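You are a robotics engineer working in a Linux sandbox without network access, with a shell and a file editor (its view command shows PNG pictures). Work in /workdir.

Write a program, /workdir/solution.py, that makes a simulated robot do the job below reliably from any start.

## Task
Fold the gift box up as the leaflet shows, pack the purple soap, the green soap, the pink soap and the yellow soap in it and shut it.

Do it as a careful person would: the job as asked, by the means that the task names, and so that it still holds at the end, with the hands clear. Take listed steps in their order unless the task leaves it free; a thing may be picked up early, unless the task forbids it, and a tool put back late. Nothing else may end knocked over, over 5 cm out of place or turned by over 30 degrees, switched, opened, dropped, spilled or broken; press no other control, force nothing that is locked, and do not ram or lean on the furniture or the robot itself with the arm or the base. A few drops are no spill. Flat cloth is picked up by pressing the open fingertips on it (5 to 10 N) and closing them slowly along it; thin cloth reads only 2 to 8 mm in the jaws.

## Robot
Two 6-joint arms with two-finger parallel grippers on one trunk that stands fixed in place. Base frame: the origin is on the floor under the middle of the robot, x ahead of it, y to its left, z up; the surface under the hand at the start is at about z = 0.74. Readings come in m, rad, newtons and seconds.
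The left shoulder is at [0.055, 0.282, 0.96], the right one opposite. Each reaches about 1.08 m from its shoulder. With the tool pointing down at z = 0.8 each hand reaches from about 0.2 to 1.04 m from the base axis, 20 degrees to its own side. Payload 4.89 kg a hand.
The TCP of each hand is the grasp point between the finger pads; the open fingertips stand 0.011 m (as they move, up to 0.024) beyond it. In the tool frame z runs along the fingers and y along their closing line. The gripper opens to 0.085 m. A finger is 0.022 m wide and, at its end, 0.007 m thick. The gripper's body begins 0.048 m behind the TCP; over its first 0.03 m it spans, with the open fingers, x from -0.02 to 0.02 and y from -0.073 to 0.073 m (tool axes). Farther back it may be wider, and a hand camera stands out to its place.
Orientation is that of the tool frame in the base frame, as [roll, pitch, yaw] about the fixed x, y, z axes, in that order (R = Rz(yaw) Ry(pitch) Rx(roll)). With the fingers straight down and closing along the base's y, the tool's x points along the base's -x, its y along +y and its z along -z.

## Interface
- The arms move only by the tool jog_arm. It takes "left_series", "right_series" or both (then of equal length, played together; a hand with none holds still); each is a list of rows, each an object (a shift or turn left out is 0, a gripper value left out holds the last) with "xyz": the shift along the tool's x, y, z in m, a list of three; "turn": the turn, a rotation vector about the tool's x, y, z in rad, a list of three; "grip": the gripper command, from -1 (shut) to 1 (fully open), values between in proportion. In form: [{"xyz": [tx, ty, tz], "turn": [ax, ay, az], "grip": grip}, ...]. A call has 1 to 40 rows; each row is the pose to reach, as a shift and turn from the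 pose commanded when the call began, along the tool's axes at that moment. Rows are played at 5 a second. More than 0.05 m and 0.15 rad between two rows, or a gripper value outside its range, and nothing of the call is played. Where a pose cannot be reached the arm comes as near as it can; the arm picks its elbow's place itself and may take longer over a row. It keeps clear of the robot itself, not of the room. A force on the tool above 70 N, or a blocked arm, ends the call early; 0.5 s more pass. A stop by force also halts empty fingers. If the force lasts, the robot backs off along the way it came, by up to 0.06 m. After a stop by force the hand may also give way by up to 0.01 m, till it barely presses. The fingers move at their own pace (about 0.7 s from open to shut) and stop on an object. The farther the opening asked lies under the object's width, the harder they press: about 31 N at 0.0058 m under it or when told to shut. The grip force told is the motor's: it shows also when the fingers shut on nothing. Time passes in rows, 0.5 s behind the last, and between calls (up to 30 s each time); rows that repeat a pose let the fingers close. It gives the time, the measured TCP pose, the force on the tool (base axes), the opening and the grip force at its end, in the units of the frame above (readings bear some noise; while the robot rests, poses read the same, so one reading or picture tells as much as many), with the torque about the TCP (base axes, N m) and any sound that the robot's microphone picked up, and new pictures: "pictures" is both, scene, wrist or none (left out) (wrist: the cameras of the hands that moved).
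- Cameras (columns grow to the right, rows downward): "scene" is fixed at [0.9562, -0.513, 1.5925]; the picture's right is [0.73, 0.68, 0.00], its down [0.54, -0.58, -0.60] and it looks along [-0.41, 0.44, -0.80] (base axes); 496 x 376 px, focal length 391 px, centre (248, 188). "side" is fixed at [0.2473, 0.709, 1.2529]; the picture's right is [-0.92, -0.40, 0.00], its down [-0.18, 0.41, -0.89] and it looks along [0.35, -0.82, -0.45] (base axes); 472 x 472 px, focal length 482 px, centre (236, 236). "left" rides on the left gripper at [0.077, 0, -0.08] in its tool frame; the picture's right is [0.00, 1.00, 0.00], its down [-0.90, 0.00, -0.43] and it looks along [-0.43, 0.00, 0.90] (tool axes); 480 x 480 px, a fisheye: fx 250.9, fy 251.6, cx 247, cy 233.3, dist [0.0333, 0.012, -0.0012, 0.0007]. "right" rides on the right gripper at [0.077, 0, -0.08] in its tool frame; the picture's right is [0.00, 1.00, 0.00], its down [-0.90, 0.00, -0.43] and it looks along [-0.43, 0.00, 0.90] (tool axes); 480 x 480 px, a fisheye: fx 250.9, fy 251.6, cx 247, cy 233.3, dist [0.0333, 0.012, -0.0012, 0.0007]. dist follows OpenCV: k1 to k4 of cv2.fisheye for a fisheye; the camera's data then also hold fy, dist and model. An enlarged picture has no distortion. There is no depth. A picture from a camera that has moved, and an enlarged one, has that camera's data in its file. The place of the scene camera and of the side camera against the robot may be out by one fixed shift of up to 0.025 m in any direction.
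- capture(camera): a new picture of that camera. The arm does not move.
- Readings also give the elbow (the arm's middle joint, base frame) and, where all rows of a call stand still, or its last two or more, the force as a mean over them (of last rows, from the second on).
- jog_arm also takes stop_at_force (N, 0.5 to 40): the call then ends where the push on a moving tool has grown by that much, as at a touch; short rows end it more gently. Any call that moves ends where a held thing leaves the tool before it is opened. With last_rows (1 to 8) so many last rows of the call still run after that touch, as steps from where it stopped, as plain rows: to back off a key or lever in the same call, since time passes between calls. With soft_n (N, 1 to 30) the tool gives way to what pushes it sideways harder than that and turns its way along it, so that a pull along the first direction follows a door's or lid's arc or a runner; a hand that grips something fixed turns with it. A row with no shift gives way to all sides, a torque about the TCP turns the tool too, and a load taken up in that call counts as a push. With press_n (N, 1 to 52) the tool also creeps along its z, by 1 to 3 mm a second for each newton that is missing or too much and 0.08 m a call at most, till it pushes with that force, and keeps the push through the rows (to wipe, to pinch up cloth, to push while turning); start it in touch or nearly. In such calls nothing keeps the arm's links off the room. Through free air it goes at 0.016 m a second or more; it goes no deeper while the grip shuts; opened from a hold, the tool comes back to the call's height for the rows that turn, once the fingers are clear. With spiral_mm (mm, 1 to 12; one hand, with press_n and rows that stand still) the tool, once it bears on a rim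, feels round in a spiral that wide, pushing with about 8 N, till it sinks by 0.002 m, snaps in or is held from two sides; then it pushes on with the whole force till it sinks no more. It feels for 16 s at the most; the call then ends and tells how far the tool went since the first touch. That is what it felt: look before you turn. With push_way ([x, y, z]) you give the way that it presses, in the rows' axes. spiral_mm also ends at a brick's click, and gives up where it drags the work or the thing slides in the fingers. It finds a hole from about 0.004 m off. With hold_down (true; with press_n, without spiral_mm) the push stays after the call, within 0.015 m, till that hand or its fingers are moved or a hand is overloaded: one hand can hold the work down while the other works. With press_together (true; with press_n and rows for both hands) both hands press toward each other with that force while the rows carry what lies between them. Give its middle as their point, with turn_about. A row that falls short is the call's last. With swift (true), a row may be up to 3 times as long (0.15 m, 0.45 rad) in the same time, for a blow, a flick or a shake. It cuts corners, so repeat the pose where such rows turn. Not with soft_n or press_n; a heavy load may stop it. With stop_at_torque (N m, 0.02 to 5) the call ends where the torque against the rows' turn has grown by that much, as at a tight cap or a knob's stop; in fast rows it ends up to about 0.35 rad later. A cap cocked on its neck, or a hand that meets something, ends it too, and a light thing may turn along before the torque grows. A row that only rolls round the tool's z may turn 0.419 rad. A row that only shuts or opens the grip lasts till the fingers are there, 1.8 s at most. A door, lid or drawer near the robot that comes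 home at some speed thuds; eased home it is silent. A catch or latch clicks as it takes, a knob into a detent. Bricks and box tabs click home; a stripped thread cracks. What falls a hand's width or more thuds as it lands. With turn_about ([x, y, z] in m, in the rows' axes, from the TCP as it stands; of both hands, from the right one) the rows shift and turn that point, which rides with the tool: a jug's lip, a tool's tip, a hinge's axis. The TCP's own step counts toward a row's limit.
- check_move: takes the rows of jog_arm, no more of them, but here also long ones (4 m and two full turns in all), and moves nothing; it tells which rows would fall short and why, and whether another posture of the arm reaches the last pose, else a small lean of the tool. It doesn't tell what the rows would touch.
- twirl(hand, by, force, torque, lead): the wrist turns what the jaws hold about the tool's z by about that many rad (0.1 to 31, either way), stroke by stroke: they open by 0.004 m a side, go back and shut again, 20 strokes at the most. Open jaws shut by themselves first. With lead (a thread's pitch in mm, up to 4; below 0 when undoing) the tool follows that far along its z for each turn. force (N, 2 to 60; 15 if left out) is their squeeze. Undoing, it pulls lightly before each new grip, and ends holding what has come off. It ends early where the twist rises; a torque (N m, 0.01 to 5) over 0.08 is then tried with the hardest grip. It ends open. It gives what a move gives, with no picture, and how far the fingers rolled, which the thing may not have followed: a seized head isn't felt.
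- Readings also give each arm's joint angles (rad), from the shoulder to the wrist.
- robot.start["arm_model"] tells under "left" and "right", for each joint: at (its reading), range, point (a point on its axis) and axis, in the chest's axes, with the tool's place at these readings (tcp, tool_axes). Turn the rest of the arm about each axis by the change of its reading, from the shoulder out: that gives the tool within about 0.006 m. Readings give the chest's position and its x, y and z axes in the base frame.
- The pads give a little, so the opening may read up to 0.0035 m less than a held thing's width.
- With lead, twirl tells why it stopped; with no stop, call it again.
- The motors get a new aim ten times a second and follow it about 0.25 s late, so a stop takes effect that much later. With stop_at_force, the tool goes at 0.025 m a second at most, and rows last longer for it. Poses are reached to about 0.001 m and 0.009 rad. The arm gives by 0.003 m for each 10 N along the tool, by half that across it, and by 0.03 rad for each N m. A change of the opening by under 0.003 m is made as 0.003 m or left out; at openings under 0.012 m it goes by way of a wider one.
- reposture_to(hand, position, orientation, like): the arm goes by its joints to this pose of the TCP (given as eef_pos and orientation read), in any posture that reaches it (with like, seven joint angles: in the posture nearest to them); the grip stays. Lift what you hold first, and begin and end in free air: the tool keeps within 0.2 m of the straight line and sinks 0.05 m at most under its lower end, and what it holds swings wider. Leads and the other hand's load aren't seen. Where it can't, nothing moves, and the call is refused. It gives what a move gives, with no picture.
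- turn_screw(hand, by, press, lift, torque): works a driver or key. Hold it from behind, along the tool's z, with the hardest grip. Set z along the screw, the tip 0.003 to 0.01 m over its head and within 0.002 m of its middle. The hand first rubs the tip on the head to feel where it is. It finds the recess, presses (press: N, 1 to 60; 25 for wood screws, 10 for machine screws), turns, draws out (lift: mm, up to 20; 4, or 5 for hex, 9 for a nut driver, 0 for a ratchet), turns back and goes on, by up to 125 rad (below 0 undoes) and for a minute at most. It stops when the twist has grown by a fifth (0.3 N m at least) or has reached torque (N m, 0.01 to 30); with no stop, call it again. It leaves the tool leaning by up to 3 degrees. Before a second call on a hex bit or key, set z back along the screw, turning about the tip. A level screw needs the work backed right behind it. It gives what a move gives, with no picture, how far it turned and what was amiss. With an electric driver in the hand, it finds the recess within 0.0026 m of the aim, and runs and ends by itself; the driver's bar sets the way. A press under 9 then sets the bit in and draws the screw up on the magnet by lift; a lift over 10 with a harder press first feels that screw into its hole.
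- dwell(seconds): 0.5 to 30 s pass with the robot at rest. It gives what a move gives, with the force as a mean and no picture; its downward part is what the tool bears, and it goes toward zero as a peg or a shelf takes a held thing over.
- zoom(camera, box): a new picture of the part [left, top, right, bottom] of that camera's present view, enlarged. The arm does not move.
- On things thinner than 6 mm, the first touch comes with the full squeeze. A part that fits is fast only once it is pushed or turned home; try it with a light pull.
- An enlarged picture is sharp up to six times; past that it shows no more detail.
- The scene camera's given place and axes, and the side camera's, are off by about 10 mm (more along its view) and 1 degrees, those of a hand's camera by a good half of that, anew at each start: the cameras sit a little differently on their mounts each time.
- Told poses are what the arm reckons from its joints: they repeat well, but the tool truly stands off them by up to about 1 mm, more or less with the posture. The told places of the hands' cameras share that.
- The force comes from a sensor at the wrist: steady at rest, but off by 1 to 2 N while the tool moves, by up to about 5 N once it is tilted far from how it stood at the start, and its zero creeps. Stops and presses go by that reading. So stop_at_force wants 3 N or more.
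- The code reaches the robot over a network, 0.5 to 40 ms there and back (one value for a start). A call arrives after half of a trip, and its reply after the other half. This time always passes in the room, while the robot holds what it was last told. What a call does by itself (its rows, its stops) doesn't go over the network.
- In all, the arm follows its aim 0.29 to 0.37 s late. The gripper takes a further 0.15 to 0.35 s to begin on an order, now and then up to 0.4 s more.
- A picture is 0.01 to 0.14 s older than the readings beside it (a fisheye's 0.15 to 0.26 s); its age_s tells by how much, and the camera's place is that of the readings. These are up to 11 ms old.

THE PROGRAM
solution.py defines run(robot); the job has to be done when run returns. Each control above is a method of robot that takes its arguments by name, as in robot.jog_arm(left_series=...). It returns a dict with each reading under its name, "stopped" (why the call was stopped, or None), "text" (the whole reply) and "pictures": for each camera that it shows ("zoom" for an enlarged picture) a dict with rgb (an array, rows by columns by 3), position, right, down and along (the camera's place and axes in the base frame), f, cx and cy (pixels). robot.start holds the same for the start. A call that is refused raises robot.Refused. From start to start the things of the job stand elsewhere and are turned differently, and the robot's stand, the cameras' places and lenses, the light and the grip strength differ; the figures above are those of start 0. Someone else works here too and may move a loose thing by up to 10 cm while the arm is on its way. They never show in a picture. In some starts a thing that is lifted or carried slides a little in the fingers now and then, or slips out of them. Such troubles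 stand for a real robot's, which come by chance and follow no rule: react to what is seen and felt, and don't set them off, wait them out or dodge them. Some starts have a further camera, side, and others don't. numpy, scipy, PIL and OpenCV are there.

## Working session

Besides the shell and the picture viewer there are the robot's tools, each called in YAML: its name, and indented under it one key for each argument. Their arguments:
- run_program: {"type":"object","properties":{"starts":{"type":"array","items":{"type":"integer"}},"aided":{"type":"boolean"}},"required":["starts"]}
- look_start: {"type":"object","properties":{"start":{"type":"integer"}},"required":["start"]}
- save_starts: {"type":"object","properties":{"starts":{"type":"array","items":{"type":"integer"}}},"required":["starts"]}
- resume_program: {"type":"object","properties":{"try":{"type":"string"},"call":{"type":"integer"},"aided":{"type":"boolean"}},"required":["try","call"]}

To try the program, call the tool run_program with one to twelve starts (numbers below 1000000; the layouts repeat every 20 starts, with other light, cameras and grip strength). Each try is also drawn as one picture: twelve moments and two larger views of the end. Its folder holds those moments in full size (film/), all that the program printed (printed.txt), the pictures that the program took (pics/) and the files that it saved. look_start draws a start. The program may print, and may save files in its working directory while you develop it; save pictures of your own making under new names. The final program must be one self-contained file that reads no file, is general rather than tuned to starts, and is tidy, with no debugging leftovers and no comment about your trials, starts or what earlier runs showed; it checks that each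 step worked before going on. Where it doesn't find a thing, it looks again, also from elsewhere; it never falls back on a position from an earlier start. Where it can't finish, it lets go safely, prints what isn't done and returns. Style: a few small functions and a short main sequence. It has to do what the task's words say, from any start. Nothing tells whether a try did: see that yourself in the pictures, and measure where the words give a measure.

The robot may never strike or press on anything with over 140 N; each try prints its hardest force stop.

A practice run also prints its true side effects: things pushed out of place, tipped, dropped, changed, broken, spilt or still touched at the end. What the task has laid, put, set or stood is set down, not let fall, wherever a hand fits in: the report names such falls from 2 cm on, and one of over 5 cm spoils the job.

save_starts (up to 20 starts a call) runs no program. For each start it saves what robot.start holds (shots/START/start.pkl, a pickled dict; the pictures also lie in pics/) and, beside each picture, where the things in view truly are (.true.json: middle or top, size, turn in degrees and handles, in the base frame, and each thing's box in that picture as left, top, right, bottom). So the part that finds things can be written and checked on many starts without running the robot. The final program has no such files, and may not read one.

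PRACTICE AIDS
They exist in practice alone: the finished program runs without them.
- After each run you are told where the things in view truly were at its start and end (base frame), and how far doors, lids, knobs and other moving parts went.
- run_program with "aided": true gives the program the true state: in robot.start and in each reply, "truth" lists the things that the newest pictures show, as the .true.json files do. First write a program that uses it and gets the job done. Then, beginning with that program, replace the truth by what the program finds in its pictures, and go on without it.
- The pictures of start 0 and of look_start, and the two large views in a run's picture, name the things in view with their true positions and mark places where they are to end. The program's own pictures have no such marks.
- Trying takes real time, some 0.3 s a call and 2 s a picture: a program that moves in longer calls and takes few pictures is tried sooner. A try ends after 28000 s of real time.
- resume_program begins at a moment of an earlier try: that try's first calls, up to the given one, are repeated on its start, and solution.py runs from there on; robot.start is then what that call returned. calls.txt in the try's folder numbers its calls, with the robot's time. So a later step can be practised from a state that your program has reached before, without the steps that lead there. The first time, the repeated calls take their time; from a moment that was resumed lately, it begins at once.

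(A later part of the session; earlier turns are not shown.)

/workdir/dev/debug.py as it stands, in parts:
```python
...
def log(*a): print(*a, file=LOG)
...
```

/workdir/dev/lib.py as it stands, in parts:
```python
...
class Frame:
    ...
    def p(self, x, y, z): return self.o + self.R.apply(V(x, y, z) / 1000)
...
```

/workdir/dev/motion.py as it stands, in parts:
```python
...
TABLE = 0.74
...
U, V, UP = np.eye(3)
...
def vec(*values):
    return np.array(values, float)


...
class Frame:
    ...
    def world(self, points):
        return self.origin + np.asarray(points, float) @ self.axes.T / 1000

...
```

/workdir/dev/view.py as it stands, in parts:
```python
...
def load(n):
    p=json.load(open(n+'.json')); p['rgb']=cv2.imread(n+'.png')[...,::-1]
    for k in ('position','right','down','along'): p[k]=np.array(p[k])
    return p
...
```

```bash
cd /workdir && ls runs; sed -n '/^def run/,$p' runs/021_start14/solution.py; cat runs/021_start14/log.txt; sed -n '/^def run/,$p' runs/022_start14/solution.py; cat runs/022_start14/log.txt; cat runs/025_start14/log.txt
```

```text
002_start19
003_start19
004_start14
005_start14
006_start14
007_start14
008_start14
009_start14
010_start14
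011_start14
012_start14
013_start14
014_start14
015_start14
016_start14
017_start14
018_start14
019_start14
020_start14
021_start14
022_start14
023_start14
024_start14
025_start14
026_start14
027_start14
028_start14
029_start14
030_start14
031_start0
031_start1
031_start13
031_start15
031_start16
031_start18
031_start2
031_start4
031_start6
031_start7
def run(robot):
    arms = Arms(robot); take(robot.start)
    front, back = 'left', 'right'
    shot(arms, 'begin', front); box = true_box()
    hand = front
    hinge = vec(0, -134, 0)
    lift_edge(arms, box, hand, hinge, -V, 52, U, 60)
    shot(arms, 'lifted', hand); box = true_box()
    fold_over(arms, box, hand, hinge, -V, 52, U, 20, 120, 1)
    shot(arms, 'rest', hand); box = true_box()
    def holding(wall, inner, r, opening):
        top = 52.1 * vec(0, -cosd(wall), sind(wall)) + 4.8 * vec(0, -cosd((wall + inner) / 2), sind((wall + inner) / 2))
        return box.pose(vec(0, -79.5, 0.8) + top + r * vec(0, -cosd(inner), sind(inner)), U, V * (inner - 90), opening)
    arms.go(hand, holding(0, 65, 90, 45), holding(0, 65, 27, 45)); st(arms, box, hand, 'around')
    shot(arms, 'around', back)
    arms.grip(hand, 0); st(arms, box, hand, 'pinch')
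    for wall, inner in ((20, 80), (45, 100), (70, 115)):
        arms.go(hand, *[holding(wall - 20 * k, inner - 15 * k, 27, 0) for k in (0.7, 0.35, 0)], step=10, stop_at_force=20)
        st(arms, box, hand, 'raise %d' % wall); shot(arms, 'raise', back)
    arms.grip(hand, 45)
    arms.go(hand, holding(60, 105, 75, 45), box.pose(vec(0, -170, 125), U, opening=0))
    shot(arms, 'let go', hand, back); box = true_box()
    arms.go(hand, box.pose(vec(0, -170, 62), U, opening=0))
    for v, z in ((-115, 62), (-90, 63), (-75, 62), (-63, 57)):
        arms.go(hand, box.pose(vec(0, v, z), U, opening=0), step=10, stop_at_force=15)
        st(arms, box, hand, 'over'); shot(arms, 'over', back)
    arms.grip(hand, 36); st(arms, box, hand, 'open'); shot(arms, 'open', back)
    for z in (45, 25):
        arms.go(hand, box.pose(vec(0, -64, z), U), step=6, stop_at_force=15)
        st(arms, box, hand, 'down'); shot(arms, 'down', back)
   v00 begin LBE=93 LFE=94 LS=83 RBE=93 RFE=93 RS=82 | [0.632, -0.002, 0.741] -175.0 t0
#4 312.6 edge l tip [ -10.6 -191.2    3.6] F [ 1.3 -8.3  1.8] gap 0.0
#5 316.0 arc l tip [ -10.9 -163.    49.2] F [-0.6 -3.5  3. ] gap 0.0
   v01 lifted IW=20 LBE=93 LFE=94 LS=83 RBE=93 RFE=93 RS=82 WT=-1 | [0.633, -0.003, 0.741] -175.0 t0
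#8 321.4 over l tip [  -9.9 -128.2   30.9] F [-0.2 -2.1  0.7] gap 0.0
   v02 over FW=4 IW=108 LBE=93 LFE=94 LS=83 RBE=93 RFE=93 RS=82 WT=12 | [0.633, -0.003, 0.741] -175.0 t0
#10 323.0 held l tip [  -9.9 -128.3   30.9] F [ 0.  -2.1  0.9] gap 0.0
   v03 rest FW=1 IW=58 LBE=93 LFE=94 LS=83 RBE=93 RFE=93 RS=82 WT=1 | [0.633, -0.003, 0.741] -175.0 t0
#13 328.0 around l tip [  -0.6 -147.4   28. ] F [-0.5 -0.2  1.4] gap 44.8
   v04 around FW=1 IW=58 LBE=93 LFE=94 LS=83 RBE=93 RFE=93 RS=82 WT=1 | [0.633, -0.003, 0.741] -175.0 t0
#15 330.0 pinch l tip [  -0.3 -147.8   27.9] F [ 1.2 -2.3  1.8] gap 2.1
#16 331.8 raise 20 l tip [  -0.3 -136.9   49.1] F [ 0.3 -3.8 -0.2] gap 2.1
   v05 raise FW=22 IW=57 LBE=93 LFE=94 LS=83 RBE=93 RFE=93 RS=82 WT=2 | [0.634, -0.003, 0.741] -175.0 t0
#18 334.1 raise 45 l tip [  -0.2 -113.    69.7] F [-1.4 -4.8  1.2] gap 2.1
   v06 raise FW=47 IW=51 LBE=93 LFE=94 LS=83 RBE=93 RFE=93 RS=82 WT=2 | [0.634, -0.003, 0.741] -175.0 t0
#20 336.1 raise 70 l tip [ -0.1 -85.5  79.8] F [-0.7 -3.5  0.6] gap 2.1
   v07 raise FW=72 IW=42 LBE=93 LFE=94 LS=83 RBE=93 RFE=93 RS=82 | [0.634, -0.003, 0.741] -175.0 t0
   v08 let go FW=34 IW=58 LBE=93 LFE=94 LS=83 RBE=93 RFE=93 RS=82 WT=1 | [0.634, -0.003, 0.741] -175.0 t0
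#27 344.9 over l tip [  -0.5 -114.7   61.6] F [ 0.4 -1.   1.2] gap 0.0
   v09 over FW=42 IW=78 LBE=93 LFE=94 LS=83 RBE=93 RFE=93 RS=82 WT=4 | [0.634, -0.003, 0.741] -175.0 t0
#29 346.8 over l tip [  0.5 -90.1  63.7] F [-0.  -1.2  0.2] gap 0.0
   v10 over FW=60 IW=85 LBE=93 LFE=94 LS=83 RBE=93 RFE=93 RS=82 WT=5 | [0.634, -0.003, 0.741] -175.0 t0
#31 348.2 over l tip [ -0.  -75.1  61.7] F [-0.4 -1.4  0.5] gap 0.0
   v11 over FW=71 IW=89 LBE=93 LFE=94 LS=83 RBE=93 RFE=93 RS=82 WT=6 | [0.634, -0.003, 0.741] -175.0 t0
#33 349.4 over l tip [ -1.  -63.2  57.8] F [-0.2 -1.5  2. ] gap 0.0
   v12 over FW=80 IW=93 LBE=93 LFE=94 LS=83 RBE=93 RFE=96 RS=83 WT=7 | [0.634, -0.003, 0.741] -175.0 t0
#35 351.0 open l tip [  0.3 -62.6  57. ] F [-0.3 -0.8  1. ] gap 35.9
   v13 open FW=79 IW=94 LBE=93 LFE=94 LS=83 RBE=93 RFE=96 RS=83 WT=7 | [0.634, -0.003, 0.741] -175.0 t0
#37 352.4 down l tip [ -0.6 -63.1  55.5] F [-0.9 -1.   2.3] gap 35.9
   v14 down FW=77 IW=96 LBE=93 LFE=92 LS=84 RBE=93 RFE=94 RS=84 WT=8 | [0.634, -0.003, 0.741] -175.0 t0
#39 353.7 down l tip [ -1.1 -63.1  55. ] F [-0.8 -1.4  2.9] gap 35.9
   v15 down FW=74 IW=99 LBE=93 LFE=89 LS=85 RBE=93 RFE=90 RS=85 WT=7 | [0.634, -0.003, 0.741] -175.0 t0
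def run(robot):
    arms = Arms(robot); take(robot.start)
    front, back = 'left', 'right'
    shot(arms, 'begin', back); box = true_box()
    hand = front
    def at(v, z, tilt, opening):
        p, rot, _ = box.pose(vec(0, v, z), U, -V * tilt)
        drop = (54.8 - np.sqrt(55**2 - (opening / 2 - 5)**2)) * 13 / 14.6
        return p + rot.apply([0, 0, drop / 1000]), rot, opening
    for v, z, tilt, opening in ((-73, 59, 0, 48), (-74, 49, 25, 48), (-69, 47, 25, 28), (-67, 38, 10, 28), (-67, 25, 0, 28), (-73, 25, 0, 16), (-77, 25, 0, 7)):
        stop = arms.go(hand, at(v, z, tilt, opening), at(v, z, tilt, opening), at(v, z, tilt, opening), step=6, stop_at_force=25)
        st(arms, box, hand, 'at %s %s' % ((v, z, tilt, opening), stop is not None)); shot(arms, '', back)
    arms.grip(hand, 0); st(arms, box, hand, 'shut'); shot(arms, '', back)
    arms.shift(hand, -UP * 8, step=2, stop_at_force=35); st(arms, box, hand, 'down'); shot(arms, '', back)
    arms.grip(hand, 12); st(arms, box, hand, 'open'); shot(arms, '', back)
   v00 begin FW=80 IW=93 LBE=93 LFE=94 LS=83 RBE=93 RFE=96 RS=83 WT=7 | [0.634, -0.003, 0.741] -175.0 t0
#2 351.0 at (-73, 59, 0, 48) False l tip [  0.5 -71.9  55.9] F [0.8 0.9 1.9] gap 48.8
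   v01  FW=74 IW=96 LBE=93 LFE=94 LS=83 RBE=93 RFE=94 RS=83 WT=7 | [0.634, -0.003, 0.741] -175.0 t0
#4 353.8 at (-74, 49, 25, 48) False l tip [ -0.2 -72.6  46. ] F [1.6 0.2 3.9] gap 48.8
   v02  FW=70 IW=98 LBE=93 LFE=94 LS=83 RBE=93 RFE=89 RS=84 WT=7 | [0.634, -0.003, 0.741] -175.0 t0
#6 355.2 at (-69, 47, 25, 28) False l tip [ -0.3 -69.4  45.8] F [-1.4 -1.2  3.8] gap 28.3
   v03  FW=87 IW=99 LBE=93 LFE=98 LS=86 RBE=93 RFE=92 RS=84 WT=5 | [0.634, -0.003, 0.741] -175.0 t0
#8 356.7 at (-67, 38, 10, 28) False l tip [  0.1 -66.2  37.8] F [ 1.1 -0.6  1.7] gap 28.3
   v04  FW=90 IW=113 LBE=93 LFE=92 LS=85 RBE=93 RFE=90 RS=85 WT=9 | [0.634, -0.003, 0.741] -175.0 t0
#10 358.4 at (-67, 25, 0, 28) False l tip [ -1.1 -67.   26.5] F [-2.   0.5  5.2] gap 28.3
   v05  FW=90 IW=118 LBE=93 LFE=90 LS=86 RBE=93 RFE=90 RS=86 WT=22 | [0.634, -0.003, 0.741] -175.0 t0
#12 360.6 at (-73, 25, 0, 16) False l tip [ -0.  -76.1  24.1] F [-1.8 -7.5  4.5] gap 8.7
   v06  FW=90 IW=125 LBE=93 LFE=90 LS=88 RBE=93 RFE=90 RS=88 WT=47 | [0.634, -0.003, 0.741] -175.0 t0
#14 362.0 at (-77, 25, 0, 7) False l tip [  1.1 -77.   22.6] F [-0.  -7.1 -0.2] gap 7.6
   v07  FW=90 IW=126 LBE=93 LFE=90 LS=88 RBE=93 RFE=90 RS=88 WT=51 | [0.634, -0.003, 0.741] -175.0 t0
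#16 367.7 shut l tip [  1.  -76.8  22.6] F [-0.5 -6.5 -0.4] gap 6.8
   v08  FW=90 IW=125 LBE=93 LFE=90 LS=88 RBE=93 RFE=90 RS=88 WT=53 | [0.634, -0.003, 0.741] -175.0 t0
#18 369.4 down l tip [  0.2 -77.1  18.4] F [-0.  -8.5  8.5] gap 6.5
   v09  FW=90 IW=125 LBE=93 LFE=90 LS=88 RBE=93 RFE=90 RS=88 WT=54 | [0.634, -0.003, 0.741] -175.0 t0
#20 372.7 open l tip [  0.5 -77.5  18.8] F [-0.1  1.1 -0.5] gap 12.0
   v10  FW=90 IW=125 LBE=93 LFE=90 LS=88 RBE=93 RFE=90 RS=88 WT=50 | [0.634, -0.003, 0.741] -175.0 t0
   v00 begin FW=90 IW=106 LBE=93 LFE=90 LS=89 RBE=93 RFE=90 RS=89 WT=74 | [0.635, -0.005, 0.741] -174.0 t0
#1 387.0 begin r tip [-51.1 -77.6  55. ] F [ 7.1  5.6 30.7] gap 0.0
      !! #2 heard: click, click
#2 389.1 loose l tip [ 34.4 -77.8  22.7] F [0.1 0.7 0.7] gap 13.1
#2 389.1 loose r tip [-51.4 -79.8  54. ] F [ 5.3  0.9 29.3] gap 0.0
   v01 loose BW=-2 FW=90 IW=89 LBE=93 LFE=90 LS=89 RBE=93 RFE=90 RS=89 WT=90 | [0.636, -0.005, 0.744] -174.0 t2
#4 390.7 shut l tip [ 34.7 -77.9  23.2] F [ 0.6 -2.6  1.9] gap 6.5
#4 390.7 shut r tip [-51.7 -78.2  54.1] F [ 5.5  4.5 29.1] gap 0.0
   v02 shut BW=-1 FW=90 IW=90 LBE=93 LFE=90 LS=89 RBE=93 RFE=90 RS=89 WT=90 | [0.636, -0.005, 0.742] -174.0 t0
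#6 392.6 press 45 r tip [-51.8 -78.3  53.9] F [ 9.3  6.7 44.8] gap 0.0
   v03  BW=-1 FW=90 IW=90 LBE=93 LFE=90 LS=89 RBE=93 RFE=90 RS=89 WT=90 | [0.636, -0.005, 0.742] -174.0 t1
#8 394.4 loose l tip [ 34.5 -77.5  22.9] F [-0.3 -0.6  0.6] gap 13.1
#8 394.4 loose r tip [-52.  -81.   53.6] F [ 6.   0.3 43.8] gap 0.0
   v04 loose BW=-3 FW=90 IW=87 LBE=93 LFE=90 LS=90 RBE=93 RFE=90 RS=90 WT=94 | [0.636, -0.004, 0.745] -174.0 t3
   v05 top free FW=90 IW=86 LBE=93 LFE=90 LS=90 RBE=93 RFE=90 RS=90 WT=93 | [0.636, -0.004, 0.741] -174.0 t0
   v06 open FW=90 IW=86 LBE=93 LFE=90 LS=90 RBE=93 RFE=90 RS=90 WT=93 | [0.636, -0.004, 0.741] -174.0 t0
```

View /workdir/start0/pics/000_scene.png

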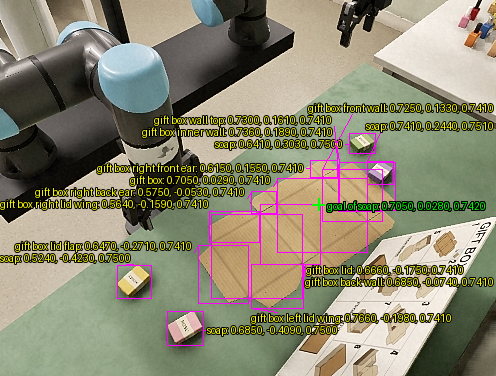

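```bash
cd /workdir && cat dev/base.py dev/view.py dev/truth.py dev/geom.py | head -150; python3 - <<'E'
import pickle, numpy as np
d=pickle.load(open('runs/031_start0/data.pkl','rb'))
for e in d: print(e['tag'], e['hand'], e['pos'].round(3), {k:(v if k!='rgb' else v.shape) for k,v in e['pic'].items()} if e is d[0] else '')
for t in d[0]['truth']: print(t)
s=pickle.load(open('shots/0/start.pkl','rb')); print(s.keys()); print({k:list(v.keys()) for k,v in s['pictures'].items()})
E
```

```text
import numpy as np, cv2
from scipy.spatial.transform import Rotation as Rot, Slerp

def save(name, pic):
    cv2.imwrite(name + '.png', pic['rgb'][..., ::-1])
    import json
    json.dump({k: (v.tolist() if hasattr(v, 'tolist') else v) for k, v in pic.items() if k != 'rgb'}, open(name + '.json', 'w'))

def pose(rd, h):
    return np.array(rd[h + '_eef_pos']), Rot.from_euler('xyz', rd[h + '_orientation'])

def goto(robot, rd, h, p, R, grip=None, **kw):
    p0, R0 = pose(rd, h)
    d = R0.inv().apply(np.array(p) - p0); w = (R0.inv() * R).as_rotvec()
    n = int(max(np.linalg.norm(d) / 0.045, np.linalg.norm(w) / 0.14)) + 1
    rows = [dict(xyz=list(d * (i + 1) / n), turn=list(w * (i + 1) / n)) for i in range(n)]
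    if grip is not None:
        for r in rows: r['grip'] = grip
    return robot.jog_arm(**{h + '_series': rows}, **kw)
DOWN = Rot.from_euler('xyz', [np.pi, 0, np.pi])

def project(pic, P):
    P = np.atleast_2d(P) - np.array(pic['position'])
    x, y, z = P @ np.array(pic['right']), P @ np.array(pic['down']), P @ np.array(pic['along'])
    if pic.get('model') == 'fisheye':
        r = np.hypot(x, y) + 1e-12
        th = np.arctan2(r, z); k = pic['dist']
        td = th * (1 + k[0] * th**2 + k[1] * th**4 + k[2] * th**6 + k[3] * th**8)
        return np.stack([pic['cx'] + pic['f'] * td * x / r, pic['cy'] + pic['fy'] * td * y / r], -1)
    return np.stack([pic['cx'] + pic['f'] * x / z, pic['cy'] + pic['f'] * y / z], -1)
import sys, json, numpy as np, cv2
sys.path.insert(0,'/workdir/dev')
from base import project
def load(n):
    p=json.load(open(n+'.json')); p['rgb']=cv2.imread(n+'.png')[...,::-1]
    for k in ('position','right','down','along'): p[k]=np.array(p[k])
    return p
def tile(files,cols,out,size=None):
    ims=[cv2.imread(f) for f in files]
    if size: ims=[cv2.resize(i,size,interpolation=cv2.INTER_AREA) for i in ims]
    h=max(i.shape[0] for i in ims); w=max(i.shape[1] for i in ims)
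    rows=(len(ims)+cols-1)//cols
    M=np.zeros((rows*h,cols*w,3),np.uint8)
    for k,i in enumerate(ims):
        M[k//cols*h:k//cols*h+i.shape[0],k%cols*w:k%cols*w+i.shape[1]]=i
        cv2.putText(M,files[k].split('/')[-1][:-4],(k%cols*w+4,k//cols*h+16),0,0.5,(0,0,255),2)
    cv2.imwrite(out,M)
if __name__=='__main__':
    tile(sys.argv[3:],int(sys.argv[1]),sys.argv[2])
import json,glob
def things(s):
    out={}
    for c in ['scene','left','right','side']:
        try: d=json.load(open(f'/workdir/shots/{s}/pics/000_{c}.true.json'))
        except: continue
        for t in d['things']:
            k=t['name']
            if k=='soap': k='soap%s'%t['centre']
            out.setdefault(k,t)
    return out
if __name__=='__main__':
    for s in range(20):
        T=things(s)
        print(s, 'box',T['gift box']['centre'],T['gift box']['size'],T['gift box']['yaw'],'inside',T['gift box inside']['size'])
        for k,t in T.items():
            if k.startswith('soap'): print('    ',t['centre'],t['size'],t['yaw'],t['tilt'])
        print('    ',[k for k in T if not k.startswith('soap') and not k.startswith('gift box')], len([k for k in T if k.startswith('gift')]))
import sys; sys.path.insert(0,'/workdir/dev')
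from truth import things
import numpy as np
acc={}
for s in range(20):
    T=things(s); b=T['gift box']
    # refine yaw from lid flap & inner wall centres
    a=np.array(T['gift box lid flap']['pivot'][:2]) if 'gift box lid flap' in T else None
    c=np.array(b['centre'][:2])
    far=[np.array(T[k]['centre'][:2]) for k in ('gift box lid flap','gift box lid') if k in T]
    if not far: continue
    d=(far[0]-c)
    yaw=np.arctan2(d[1],d[0])-np.pi/2
    R=np.array([[np.cos(yaw),np.sin(yaw)],[-np.sin(yaw),np.cos(yaw)]])
    for k,t in T.items():
        if k.startswith('gift'):
            for f in ('centre','pivot','top'):
                if f in t: acc.setdefault((k,f),[]).append(R@(np.array(t[f][:2])-c))
            if 'handles' in t: acc.setdefault((k,'h'),[]).append(R@(np.array(t['handles'][0][:2])-c))
for k in sorted(acc): print(k,np.round(np.mean(acc[k],0)*1000,1),len(acc[k]))
survey0 left [0.579 0.22  1.08 ] {'position': array([0.5033, 0.2211, 1.1596]), 'right': array([6.0e-04, 1.0e+00, 3.9e-03]), 'down': array([ 0.9037, -0.0023,  0.4281]), 'along': array([ 0.4282,  0.0033, -0.9037]), 'f': 250.9, 'cx': 247.0, 'cy': 233.3, 'fy': 251.6, 'dist': array([ 0.0333,  0.012 , -0.0012,  0.0007]), 'model': 'fisheye', 'age_s': 0.166, 'rgb': (480, 480, 3)}
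survey0 right [ 0.58  -0.219  1.08 ] 
survey1 left [0.72 0.22 1.06] 
survey1 right [ 0.72  -0.22   1.061] 
survey2 left [0.62  0.22  1.021] 
survey2 right [ 0.62  -0.22   1.019] 
close left [ 0.698 -0.01   0.9  ] 
close left [0.677 0.04  0.88 ] 
soap left [0.621 0.302 0.889] 
soap left [0.721 0.244 0.891] 
close right [ 0.698 -0.011  0.898] 
close right [ 0.677 -0.06   0.88 ] 
soap right [ 0.502 -0.423  0.89 ] 
soap right [ 0.665 -0.408  0.89 ] 
{'name': 'gift box', 'centre': [0.705, 0.029, 0.741], 'size': [0.172, 0.159, 0.002], 'yaw': 169.0, 'tilt': 0, 'foot_top_z': [0.74, 0.742]}
{'name': 'soap', 'centre': [0.741, 0.244, 0.751], 'size': [0.062, 0.042, 0.02], 'yaw': -89.0, 'tilt': 2, 'foot_top_z': [0.74, 0.762]}
{'name': 'gift box inside', 'top': [0.705, 0.028, 0.742], 'size': [0.146, 0.126], 'yaw': 169.0}
{'name': 'soap', 'centre': [0.641, 0.303, 0.75], 'size': [0.062, 0.042, 0.02], 'yaw': 74.0, 'tilt': 0, 'foot_top_z': [0.74, 0.76]}
{'name': 'soap', 'centre': [0.685, -0.409, 0.75], 'size': [0.062, 0.042, 0.02], 'yaw': -104.0, 'tilt': 0, 'foot_top_z': [0.74, 0.76]}
{'name': 'soap', 'centre': [0.524, -0.423, 0.75], 'size': [0.062, 0.042, 0.02], 'yaw': 95.0, 'tilt': 0, 'foot_top_z': [0.74, 0.76]}
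{'name': 'gift box right lid wing', 'centre': [0.564, -0.159, 0.741], 'handles': [[0.545, -0.168, 0.741]], 'moves': 'turns', 'axis': [0.19, 0.98, 0.0], 'pivot': [0.585, -0.159, 0.741], 'now': 0.0, 'shut_open': [90.0, 0.0]}
{'name': 'gift box right front ear', 'centre': [0.615, 0.155, 0.741], 'handles': [[0.624, 0.177, 0.741]], 'moves': 'turns', 'axis': [0.98, -0.19, 0.0], 'pivot': [0.609, 0.126, 0.741], 'now': -0.0, 'shut_open': [90.0, 0.0]}
{'name': 'gift box lid flap', 'centre': [0.647, -0.271, 0.741], 'handles': [[0.644, -0.285, 0.741]], 'moves': 'turns', 'axis': [-0.98, 0.19, 0.0], 'pivot': [0.651, -0.249, 0.741], 'now': 0.0, 'shut_open': [90.0, 0.0]}
{'name': 'gift box lid', 'centre': [0.666, -0.175, 0.741], 'moves': 'turns', 'axis': [-0.98, 0.19, 0.0], 'pivot': [0.68, -0.1, 0.741], 'now': 0.0, 'shut_open': [90.0, 0.0]}
{'name': 'gift box inner wall', 'centre': [0.736, 0.189, 0.741], 'handles': [[0.739, 0.206, 0.741]], 'moves': 'turns', 'axis': [0.98, -0.19, 0.0], 'pivot': [0.731, 0.163, 0.741], 'now': -0.0, 'shut_open': [90.0, 0.0]}
{'name': 'gift box wall top', 'centre': [0.73, 0.161, 0.741], 'moves': 'turns', 'axis': [0.98, -0.19, 0.0], 'pivot': [0.73, 0.159, 0.741], 'now': -0.0, 'shut_open': [90.0, 0.0]}
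{'name': 'gift box right back ear', 'centre': [0.575, -0.053, 0.741], 'handles': [[0.576, -0.074, 0.741]], 'moves': 'turns', 'axis': [-0.98, 0.19, 0.0], 'pivot': [0.58, -0.025, 0.741], 'now': 0.0, 'shut_open': [90.0, 0.0]}
{'name': 'gift box front wall', 'centre': [0.725, 0.133, 0.741], 'moves': 'turns', 'axis': [0.98, -0.19, 0.0], 'pivot': [0.72, 0.108, 0.741], 'now': -0.0, 'shut_open': [90.0, 0.0]}
{'name': 'gift box right side', 'centre': [0.595, 0.051, 0.741], 'moves': 'turns', 'axis': [0.19, 0.98, 0.0], 'pivot': [0.621, 0.046, 0.741], 'now': 0.0, 'shut_open': [90.0, 0.0]}
{'name': 'gift box back wall', 'centre': [0.685, -0.074, 0.741], 'moves': 'turns', 'axis': [-0.98, 0.19, 0.0], 'pivot': [0.69, -0.049, 0.741], 'now': 0.0, 'shut_open': [90.0, 0.0]}
dict_keys(['stopped', 'text', 't', 'left_eef_pos', 'left_orientation', 'left_contact_force', 'left_wrist_torque', 'left_finger_gap', 'left_grasp_force', 'left_joint angles', 'left_elbow', 'right_eef_pos', 'right_orientation', 'right_contact_force', 'right_wrist_torque', 'right_finger_gap', 'right_grasp_force', 'right_joint angles', 'right_elbow', 'chest position', 'chest axes', 'pictures', 'arm_model'])
{'scene': ['position', 'right', 'down', 'along', 'f', 'cx', 'cy', 'age_s', 'rgb'], 'right': ['position', 'right', 'down', 'along', 'f', 'cx', 'cy', 'fy', 'dist', 'model', 'age_s', 'rgb'], 'left': ['position', 'right', 'down', 'along', 'f', 'cx', 'cy', 'fy', 'dist', 'model', 'age_s', 'rgb'], 'side': ['position', 'right', 'down', 'along', 'f', 'cx', 'cy', 'age_s', 'rgb']}
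```

```bash
cd /workdir && python3 - <<'E'
import pickle, numpy as np, cv2
d=pickle.load(open('runs/031_start4/data.pkl','rb'))
ims=[e['pic']['rgb'][...,::-1] for e in d[:9]]
cv2.imwrite('dev/t.png',np.vstack([np.hstack(ims[i:i+3]) for i in (0,3,6)]))
E
```

```text
(no output)
```

View /workdir/dev/t.png

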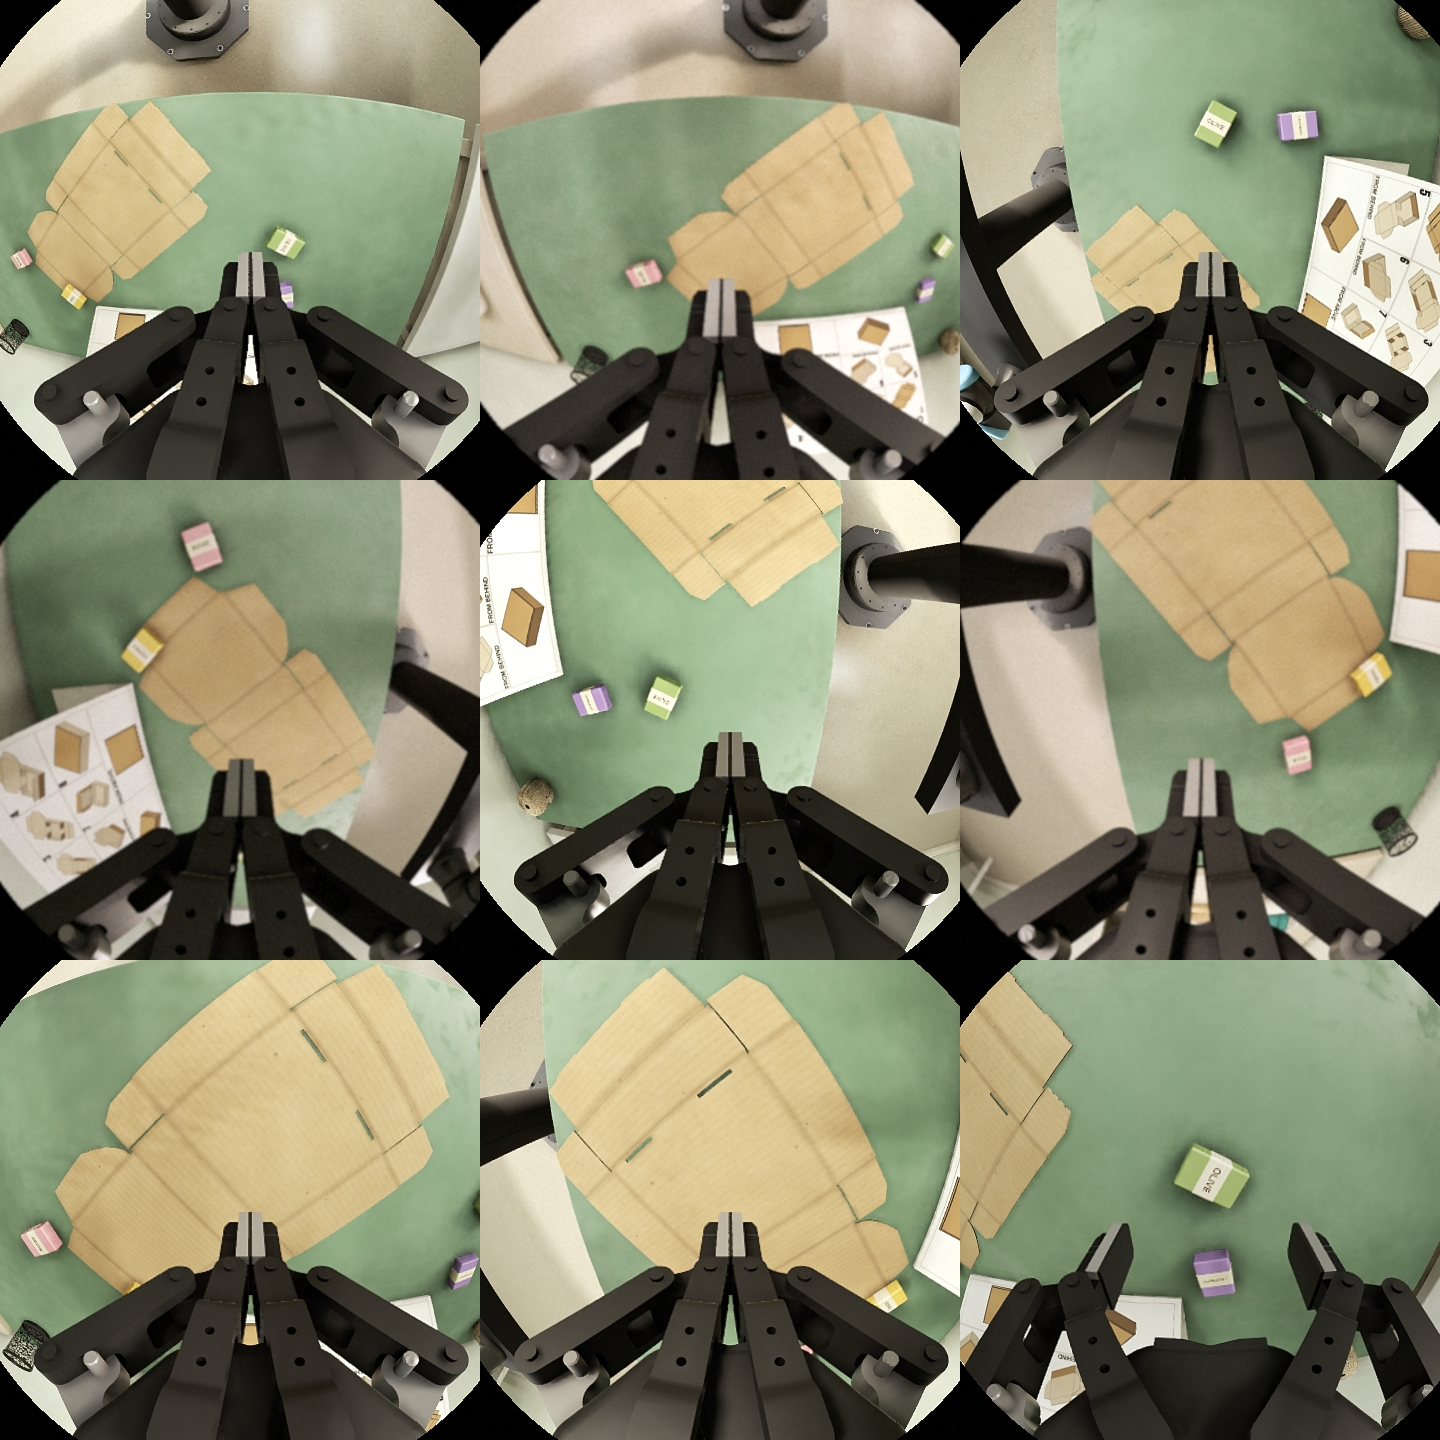

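```bash
cd /workdir && cat > dev/sight.py <<'E'


# Hue of each material against the table's, as log(red / green) and log(blue / green).
HUES = {'table': (0, 0), 'card': (0.28, -0.08), 'white': (0.18, 0.13), 'purple': (0.31, 0.45),
        'green': (0.06, -0.2), 'pink': (0.39, 0.23), 'yellow': (0.26, -0.38)}
MAP = np.stack(np.meshgrid(np.arange(0.1, 1.2, 0.004), np.arange(-0.8, 0.8, 0.004), [TABLE], indexing='ij'), -1)[:, :, 0]


class View:
    """A hand camera's picture, sorted into materials, with the correction of the camera's mount."""

    def __init__(self, picture, mount, table=None):
        self.picture, self.mount = picture, mount
        rgb = cv2.GaussianBlur(picture['rgb'].astype(np.float32), (0, 0), 0.7)
        hue = np.log((rgb[..., ::2] + 8) / (rgb[..., 1:2] + 8))
        lit = rgb.max(2) > 55
        if table is None:
            table = np.median(hue[lit & (hue[..., 0] < np.percentile(hue[lit, 0], 25))], 0)
        for _ in range(3):
            near = lit & (np.linalg.norm(hue - table, axis=2) < 0.1)
            table = np.median(hue[near], 0) if near.sum() > 3000 else table
        self.table, self.hue = table, (hue - table).astype(np.float32)
        distance = np.stack([np.linalg.norm(self.hue - known, axis=2) for known in HUES.values()])
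        self.kind = np.where(lit, distance.argmin(0), -1)

    def mask(self, name):
        return (self.kind == list(HUES).index(name)).astype(np.float32)

    def place(self):
        axes = np.stack([self.picture[key] for key in ('right', 'down', 'along')], 1)
        return self.picture['position'] + axes @ self.mount[:3] / 1000, axes @ Rot.from_rotvec(np.radians(self.mount[3:])).as_matrix()

    def bend(self, angle):
        return angle * np.polyval([*self.picture['dist'][::-1], 1], angle ** 2)

    def project(self, points):
        position, axes = self.place()
        x, y, z = np.moveaxis((points - position) @ axes, -1, 0)
        radius = np.hypot(x, y) + 1e-9
        scale = self.bend(np.arctan2(radius, z)) / radius
        lens = self.picture
        return np.stack([lens['cx'] + lens['f'] * scale * x, lens['cy'] + lens['fy'] * scale * y], -1)

    def cast(self, pixels, height):
        """Where the rays of these pixels meet the level plane at this height."""
        position, axes = self.place()
        lens, angles = self.picture, np.linspace(0, 1.5, 300)
        flat = (pixels - (lens['cx'], lens['cy'])) / (lens['f'], lens['fy'])
        radius = np.linalg.norm(flat, axis=1, keepdims=True) + 1e-9
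        angle = np.interp(radius, self.bend(angles), angles)
        rays = np.hstack([flat / radius * np.sin(angle), np.cos(angle)]) @ axes.T
        return position + rays * (height - position[2]) / np.minimum(rays[:, 2:], -0.01)

    def plan(self, name):
        """The material's mask, laid out on the table's plane."""
        return sample(self.mask(name), self.project(MAP))


def sample(image, pixels):
    return cv2.remap(image, pixels.astype(np.float32), None, cv2.INTER_LINEAR)


def mirrored(*corners):
    return [*corners, *[(-u, v) for u, v in corners[::-1]]]


def panels():
    """Each panel of the blank: its parent, a point on its crease, the way it points and its outline."""
    table = {'floor': (None, (0, 0), V, mirrored((86, -79.5), (86, 79.5))),
             'front': ('floor', (0, -79.5), -V, mirrored((86.5, -131.6), (86.5, -79.5))),
             'top': ('front', (0, -131.6), -V, mirrored((83.5, -136.4), (83.5, -131.6))),
             'inner': ('top', (0, -136.4), -V, mirrored((80.7, -186.3), (83.5, -136.4))),
             'back': ('floor', (0, 79.5), V, mirrored((86, 79.5), (86, 131.7))),
             'lid': ('back', (0, 131.7), V, mirrored((82.5, 131.7), (82.5, 283.6))),
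             'flap': ('lid', (0, 283.6), V, mirrored((77.5, 283.6), (66, 327.5)))}
    wing = (82.5, 136), (91, 138.3), (100, 144), (109, 154), (118, 168), (127, 186), (127, 261), (82.5, 278)
    ear = (88, 77), (136, 77), (136, 116), (126, 135.5), (88, 135.5)
    for s in (-1, 1):
        table['wing', s] = 'lid', (82.5 * s, 0), U * s, [(u * s, v) for u, v in wing]
        table['side', s] = 'floor', (86 * s, 0), U * s, [(86 * s, -77), (138 * s, -77), (138 * s, 77), (86 * s, 77)]
        for t in (-1, 1):
            table['ear', s, t] = ('side', s), (0, 77 * t), V * t, [(u * s, v * t) for u, v in ear]
    return table


def along_outline(corners):
    return np.vstack([np.linspace(vec(*a, 0.8), vec(*b, 0.8), 1 + int(np.hypot(*np.subtract(a, b)) / 5), endpoint=False)
                      for a, b in zip(corners, corners[1:] + corners[:1])])


PANELS = panels()
OUTLINES = {name: along_outline(panel[3]) for name, panel in PANELS.items()}


def folded(box, folds):
    """The panels' outlines in the base frame, with both faces of the card."""
    placed, outlines = {None: (np.eye(3), np.zeros(3))}, []
    for name, (parent, crease, out, _) in PANELS.items():
        turn = Rot.from_rotvec(np.cross(out, UP) * np.radians(folds.get(name, 0))).as_matrix()
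        pivot = vec(*crease, 0.8)
        axes, origin = placed[parent]
        axes, origin = placed[name] = axes @ turn, origin + axes @ (pivot - turn @ pivot)
        outlines += [box.world((OUTLINES[name] + face * UP) @ axes.T + origin) for face in (-0.8, 0.8)]
    return outlines


def painted(outlines, shape, scale=1):
    image = np.zeros((shape[0] * scale, shape[1] * scale), np.uint8)
    for outline in outlines:
        cv2.fillPoly(image, [np.int32(np.round(((outline + 0.5) * scale - 0.5) * 16))], 1, shift=4)
    return image


def find_edges(view, outlines, reach):
    """Pairs the points on the model's silhouette with the card's edge against the table in the picture."""
    drawn = [view.project(outline) for outline in outlines]
    pixels = np.vstack(drawn)
    normals = np.vstack([np.roll(line, -1, 0) - np.roll(line, 1, 0) for line in drawn])[:, ::-1] * (1, -1)
    normals /= np.linalg.norm(normals, axis=1, keepdims=True) + 1e-9
    def across(image, steps, scale=1):
        return sample(image, (pixels[:, None] + normals[:, None] * steps[:, None] + 0.5) * scale - 0.5)
    inside = across(painted(drawn, view.kind.shape, 4), vec(-2, -0.5, 0.5, 2), 4) @ vec(1, 1, -1, -1)
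    normals *= np.sign(inside)[:, None]
    steps = np.arange(-reach - 3, reach + 3.1, 0.5)
    card, table, hue = (across(image, steps) for image in (view.mask('card'), view.mask('table'), view.hue[..., 0].copy()))
    score = card[:, :-12] + card[:, 2:-10] + table[:, 10:-2] + table[:, 12:]
    drop = np.where(score > 3.5, hue[:, 4:-8] - hue[:, 8:-4], 0)
    best = (drop * (1 - np.abs(steps[6:-6]) / (3 * reach))).argmax(1)
    window = np.take_along_axis(hue, best[:, None] + np.arange(13), 1)
    level = (window - window[:, -1:]) / np.maximum(window[:, :1] - window[:, -1:], 1e-3)
    offset = steps[best] + (np.clip(level, 0, 1).sum(1) - 0.5) * 0.5
    found = np.flatnonzero((np.abs(inside) == 2) & (drop.max(1) > 0))
    return found, normals[found], (pixels + normals * offset[:, None])[found]
E
cat > dev/off.py <<'E'
import pickle, sys, time
def load_parts(*names):
    src = ''.join(open('/workdir/dev/%s.py' % n).read() for n in names)
    g = {}; exec(compile(src, 'parts', 'exec'), g); return g
import numpy as np
REF = {'gift box': (0,0), 'gift box lid': (0, 207.65), 'gift box lid flap': (0, 305.5), 'gift box inner wall': (0, -162.4), 'gift box wall top': (0, -134), 'gift box front wall': (0, -105.55), 'gift box back wall': (0, 105.6)}
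PIV = {'gift box lid': 131.7, 'gift box lid flap': 283.6, 'gift box inner wall': -136.4, 'gift box wall top': -131.6, 'gift box front wall': -79.5, 'gift box back wall': 79.5}
def true_pose(truths):
    T = {t['name']: t for t in truths}
    P = [(0, T['gift box']['centre'][:2])] + [(v, T[k]['pivot'][:2]) for k, v in PIV.items() if k in T] + [(REF[k][1], T[k]['centre'][:2]) for k in ('gift box lid', 'gift box lid flap', 'gift box wall top', 'gift box front wall', 'gift box back wall') if k in T]
    v = np.array([p[0] for p in P]) / 1000; X = np.array([p[1] for p in P])
    d = ((v - v.mean()) @ (X - X.mean(0))); d /= np.linalg.norm(d)
    o = X.mean(0) - v.mean() * d
    return o[0], o[1], np.degrees(np.arctan2(d[1], d[0]))
STARTS = (0, 1, 2, 4, 6, 7, 13, 15, 16, 18)
def data(s): return pickle.load(open('/workdir/runs/031_start%d/data.pkl' % s, 'rb'))
E
cat > dev/t1.py <<'E'
from off import *
globals().update(load_parts('motion', 'sight'))
COL = np.array([[60,140,60],[80,160,210],[255,255,255],[200,60,140],[60,255,160],[200,150,255],[0,230,255],[0,0,0]], np.uint8)
rows = []
for s in STARTS[:5] if sys.argv[1] == 'a' else STARTS[5:]:
    d = data(s); tables = {}; ims = []
    for e in d:
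        v = View(e['pic'], np.zeros(6), tables.get(e['hand'])); tables.setdefault(e['hand'], v.table)
        if e is d[0] or e is d[1] or e is d[3] or e is d[6] or e is d[8] or e is d[-1]: ims.append(cv2.resize(COL[v.kind], (300, 300), interpolation=cv2.INTER_AREA))
    print(s, tables)
    rows.append(np.hstack(ims))
cv2.imwrite('t.png', np.vstack(rows))
E
cd dev && python3 t1.py a
```

```text
0 {'left': array([-0.15053447, -0.21424574], dtype=float32), 'right': array([-0.18223134, -0.21096444], dtype=float32)}
1 {'left': array([-0.12352809, -0.22890548], dtype=float32), 'right': array([-0.10893619, -0.22900297], dtype=float32)}
2 {'left': array([-0.17406642, -0.20014572], dtype=float32), 'right': array([-0.1790363 , -0.16879974], dtype=float32)}
4 {'left': array([-0.1527327, -0.2309865], dtype=float32), 'right': array([-0.12235516, -0.22744213], dtype=float32)}
6 {'left': array([-0.16830042, -0.24725273], dtype=float32), 'right': array([-0.15085828, -0.26330972], dtype=float32)}
```

View /workdir/dev/t.png

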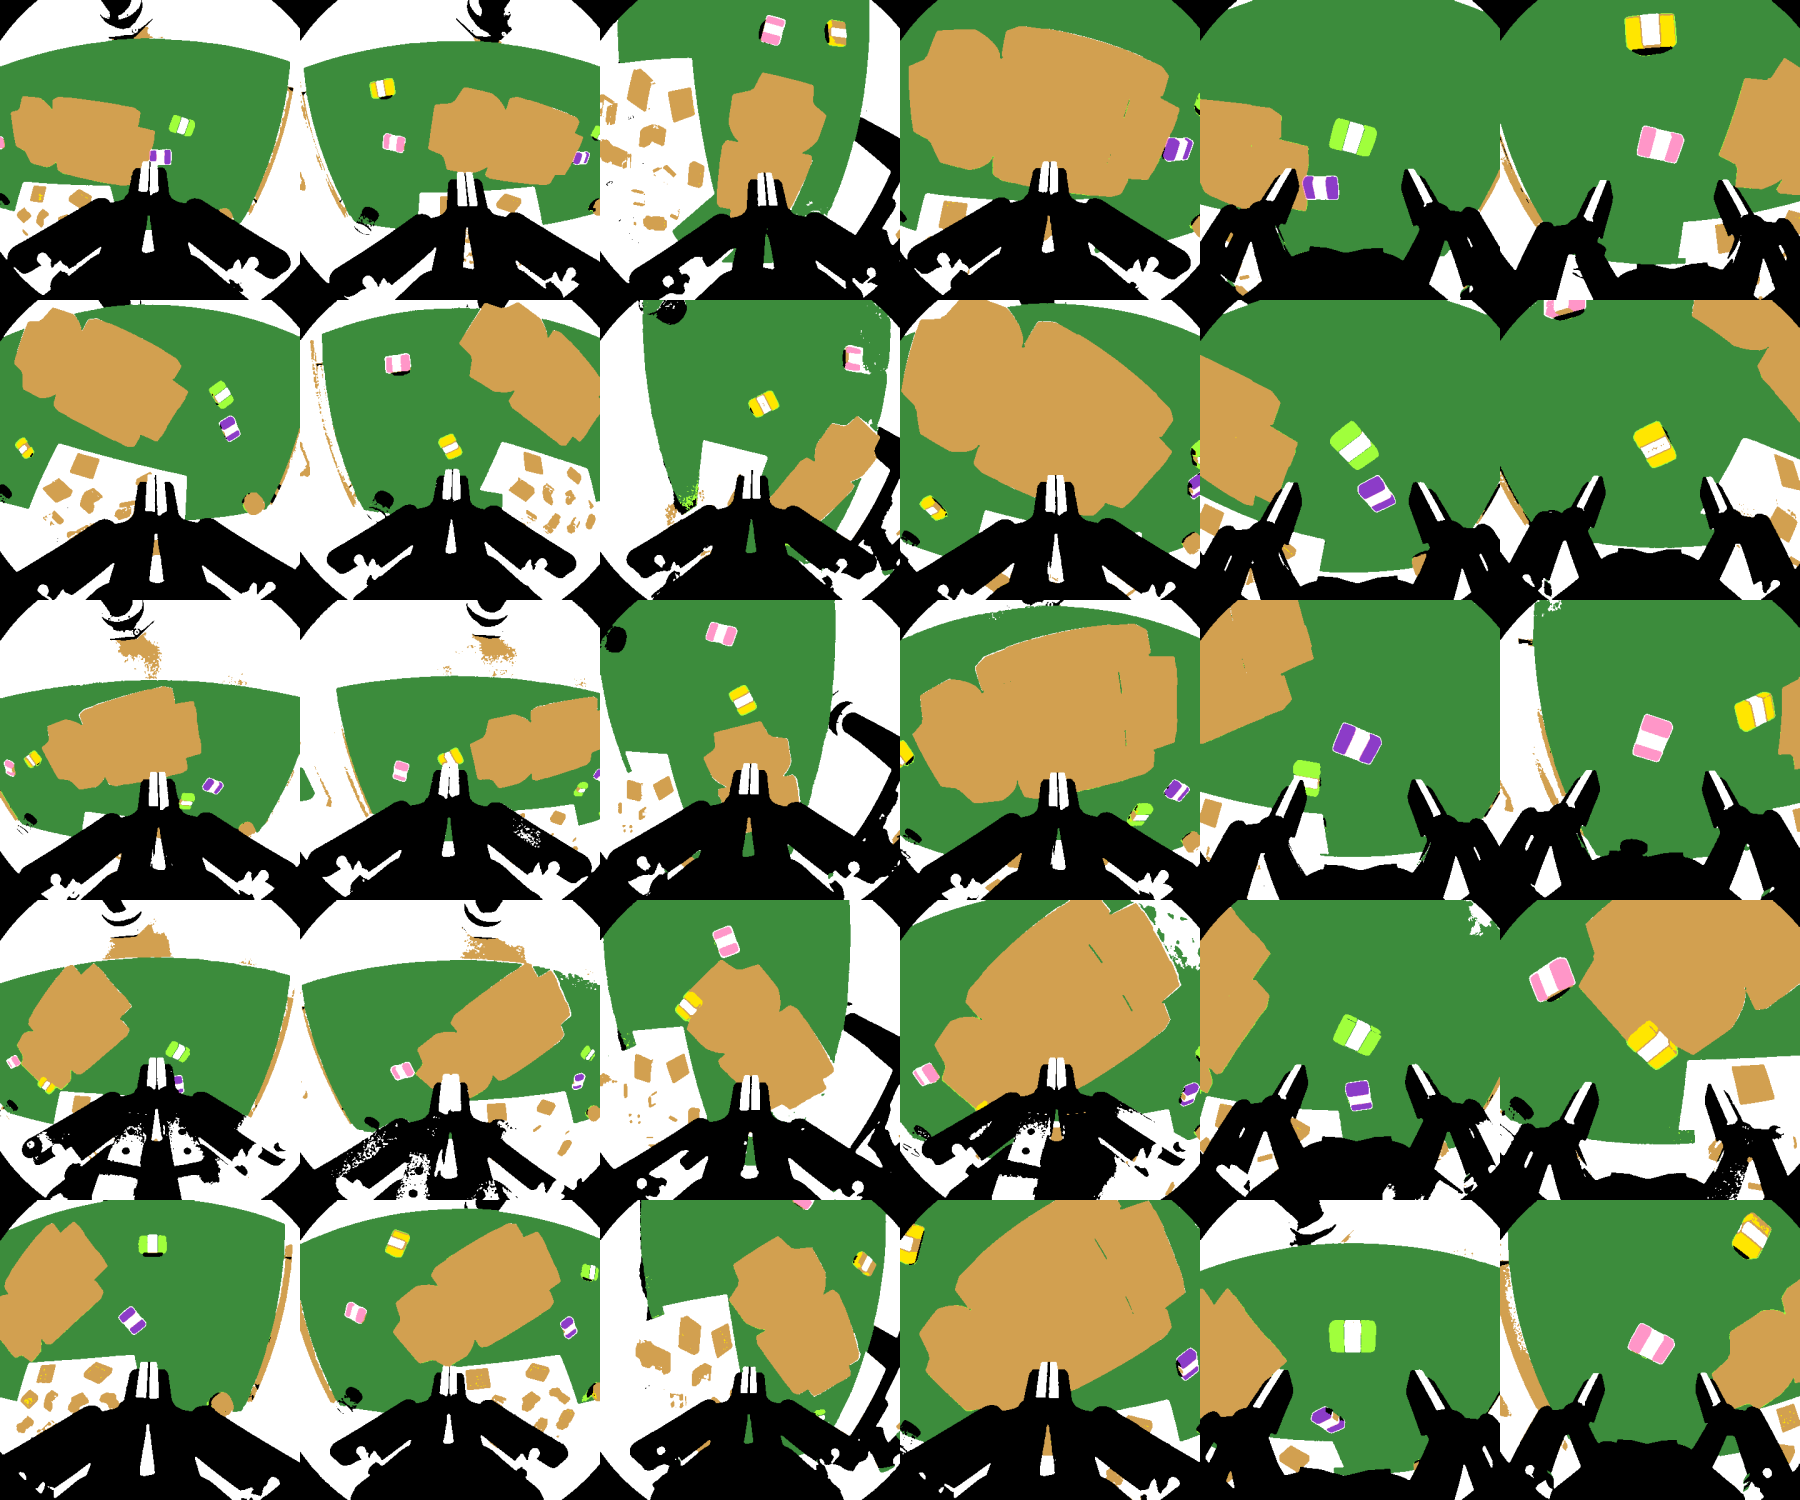

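```bash
cd /workdir/dev && python3 t1.py b && python3 -c "
import cv2; i=cv2.imread('t.png'); cv2.imwrite('t.png',cv2.resize(i,None,fx=0.7,fy=0.7,interpolation=cv2.INTER_AREA))"
```

```text
7 {'left': array([-0.10735843, -0.26294106], dtype=float32), 'right': array([-0.09998269, -0.2585525 ], dtype=float32)}
13 {'left': array([-0.12085168, -0.19733892], dtype=float32), 'right': array([-0.02353023, -0.2551347 ], dtype=float32)}
15 {'left': array([-0.11381063, -0.2591983 ], dtype=float32), 'right': array([-0.11296066, -0.27471694], dtype=float32)}
16 {'left': array([-0.15540561, -0.27135938], dtype=float32), 'right': array([-0.13009393, -0.2695642 ], dtype=float32)}
18 {'left': array([-0.05563415, -0.2973206 ], dtype=float32), 'right': array([-0.14724681, -0.25419384], dtype=float32)}
```

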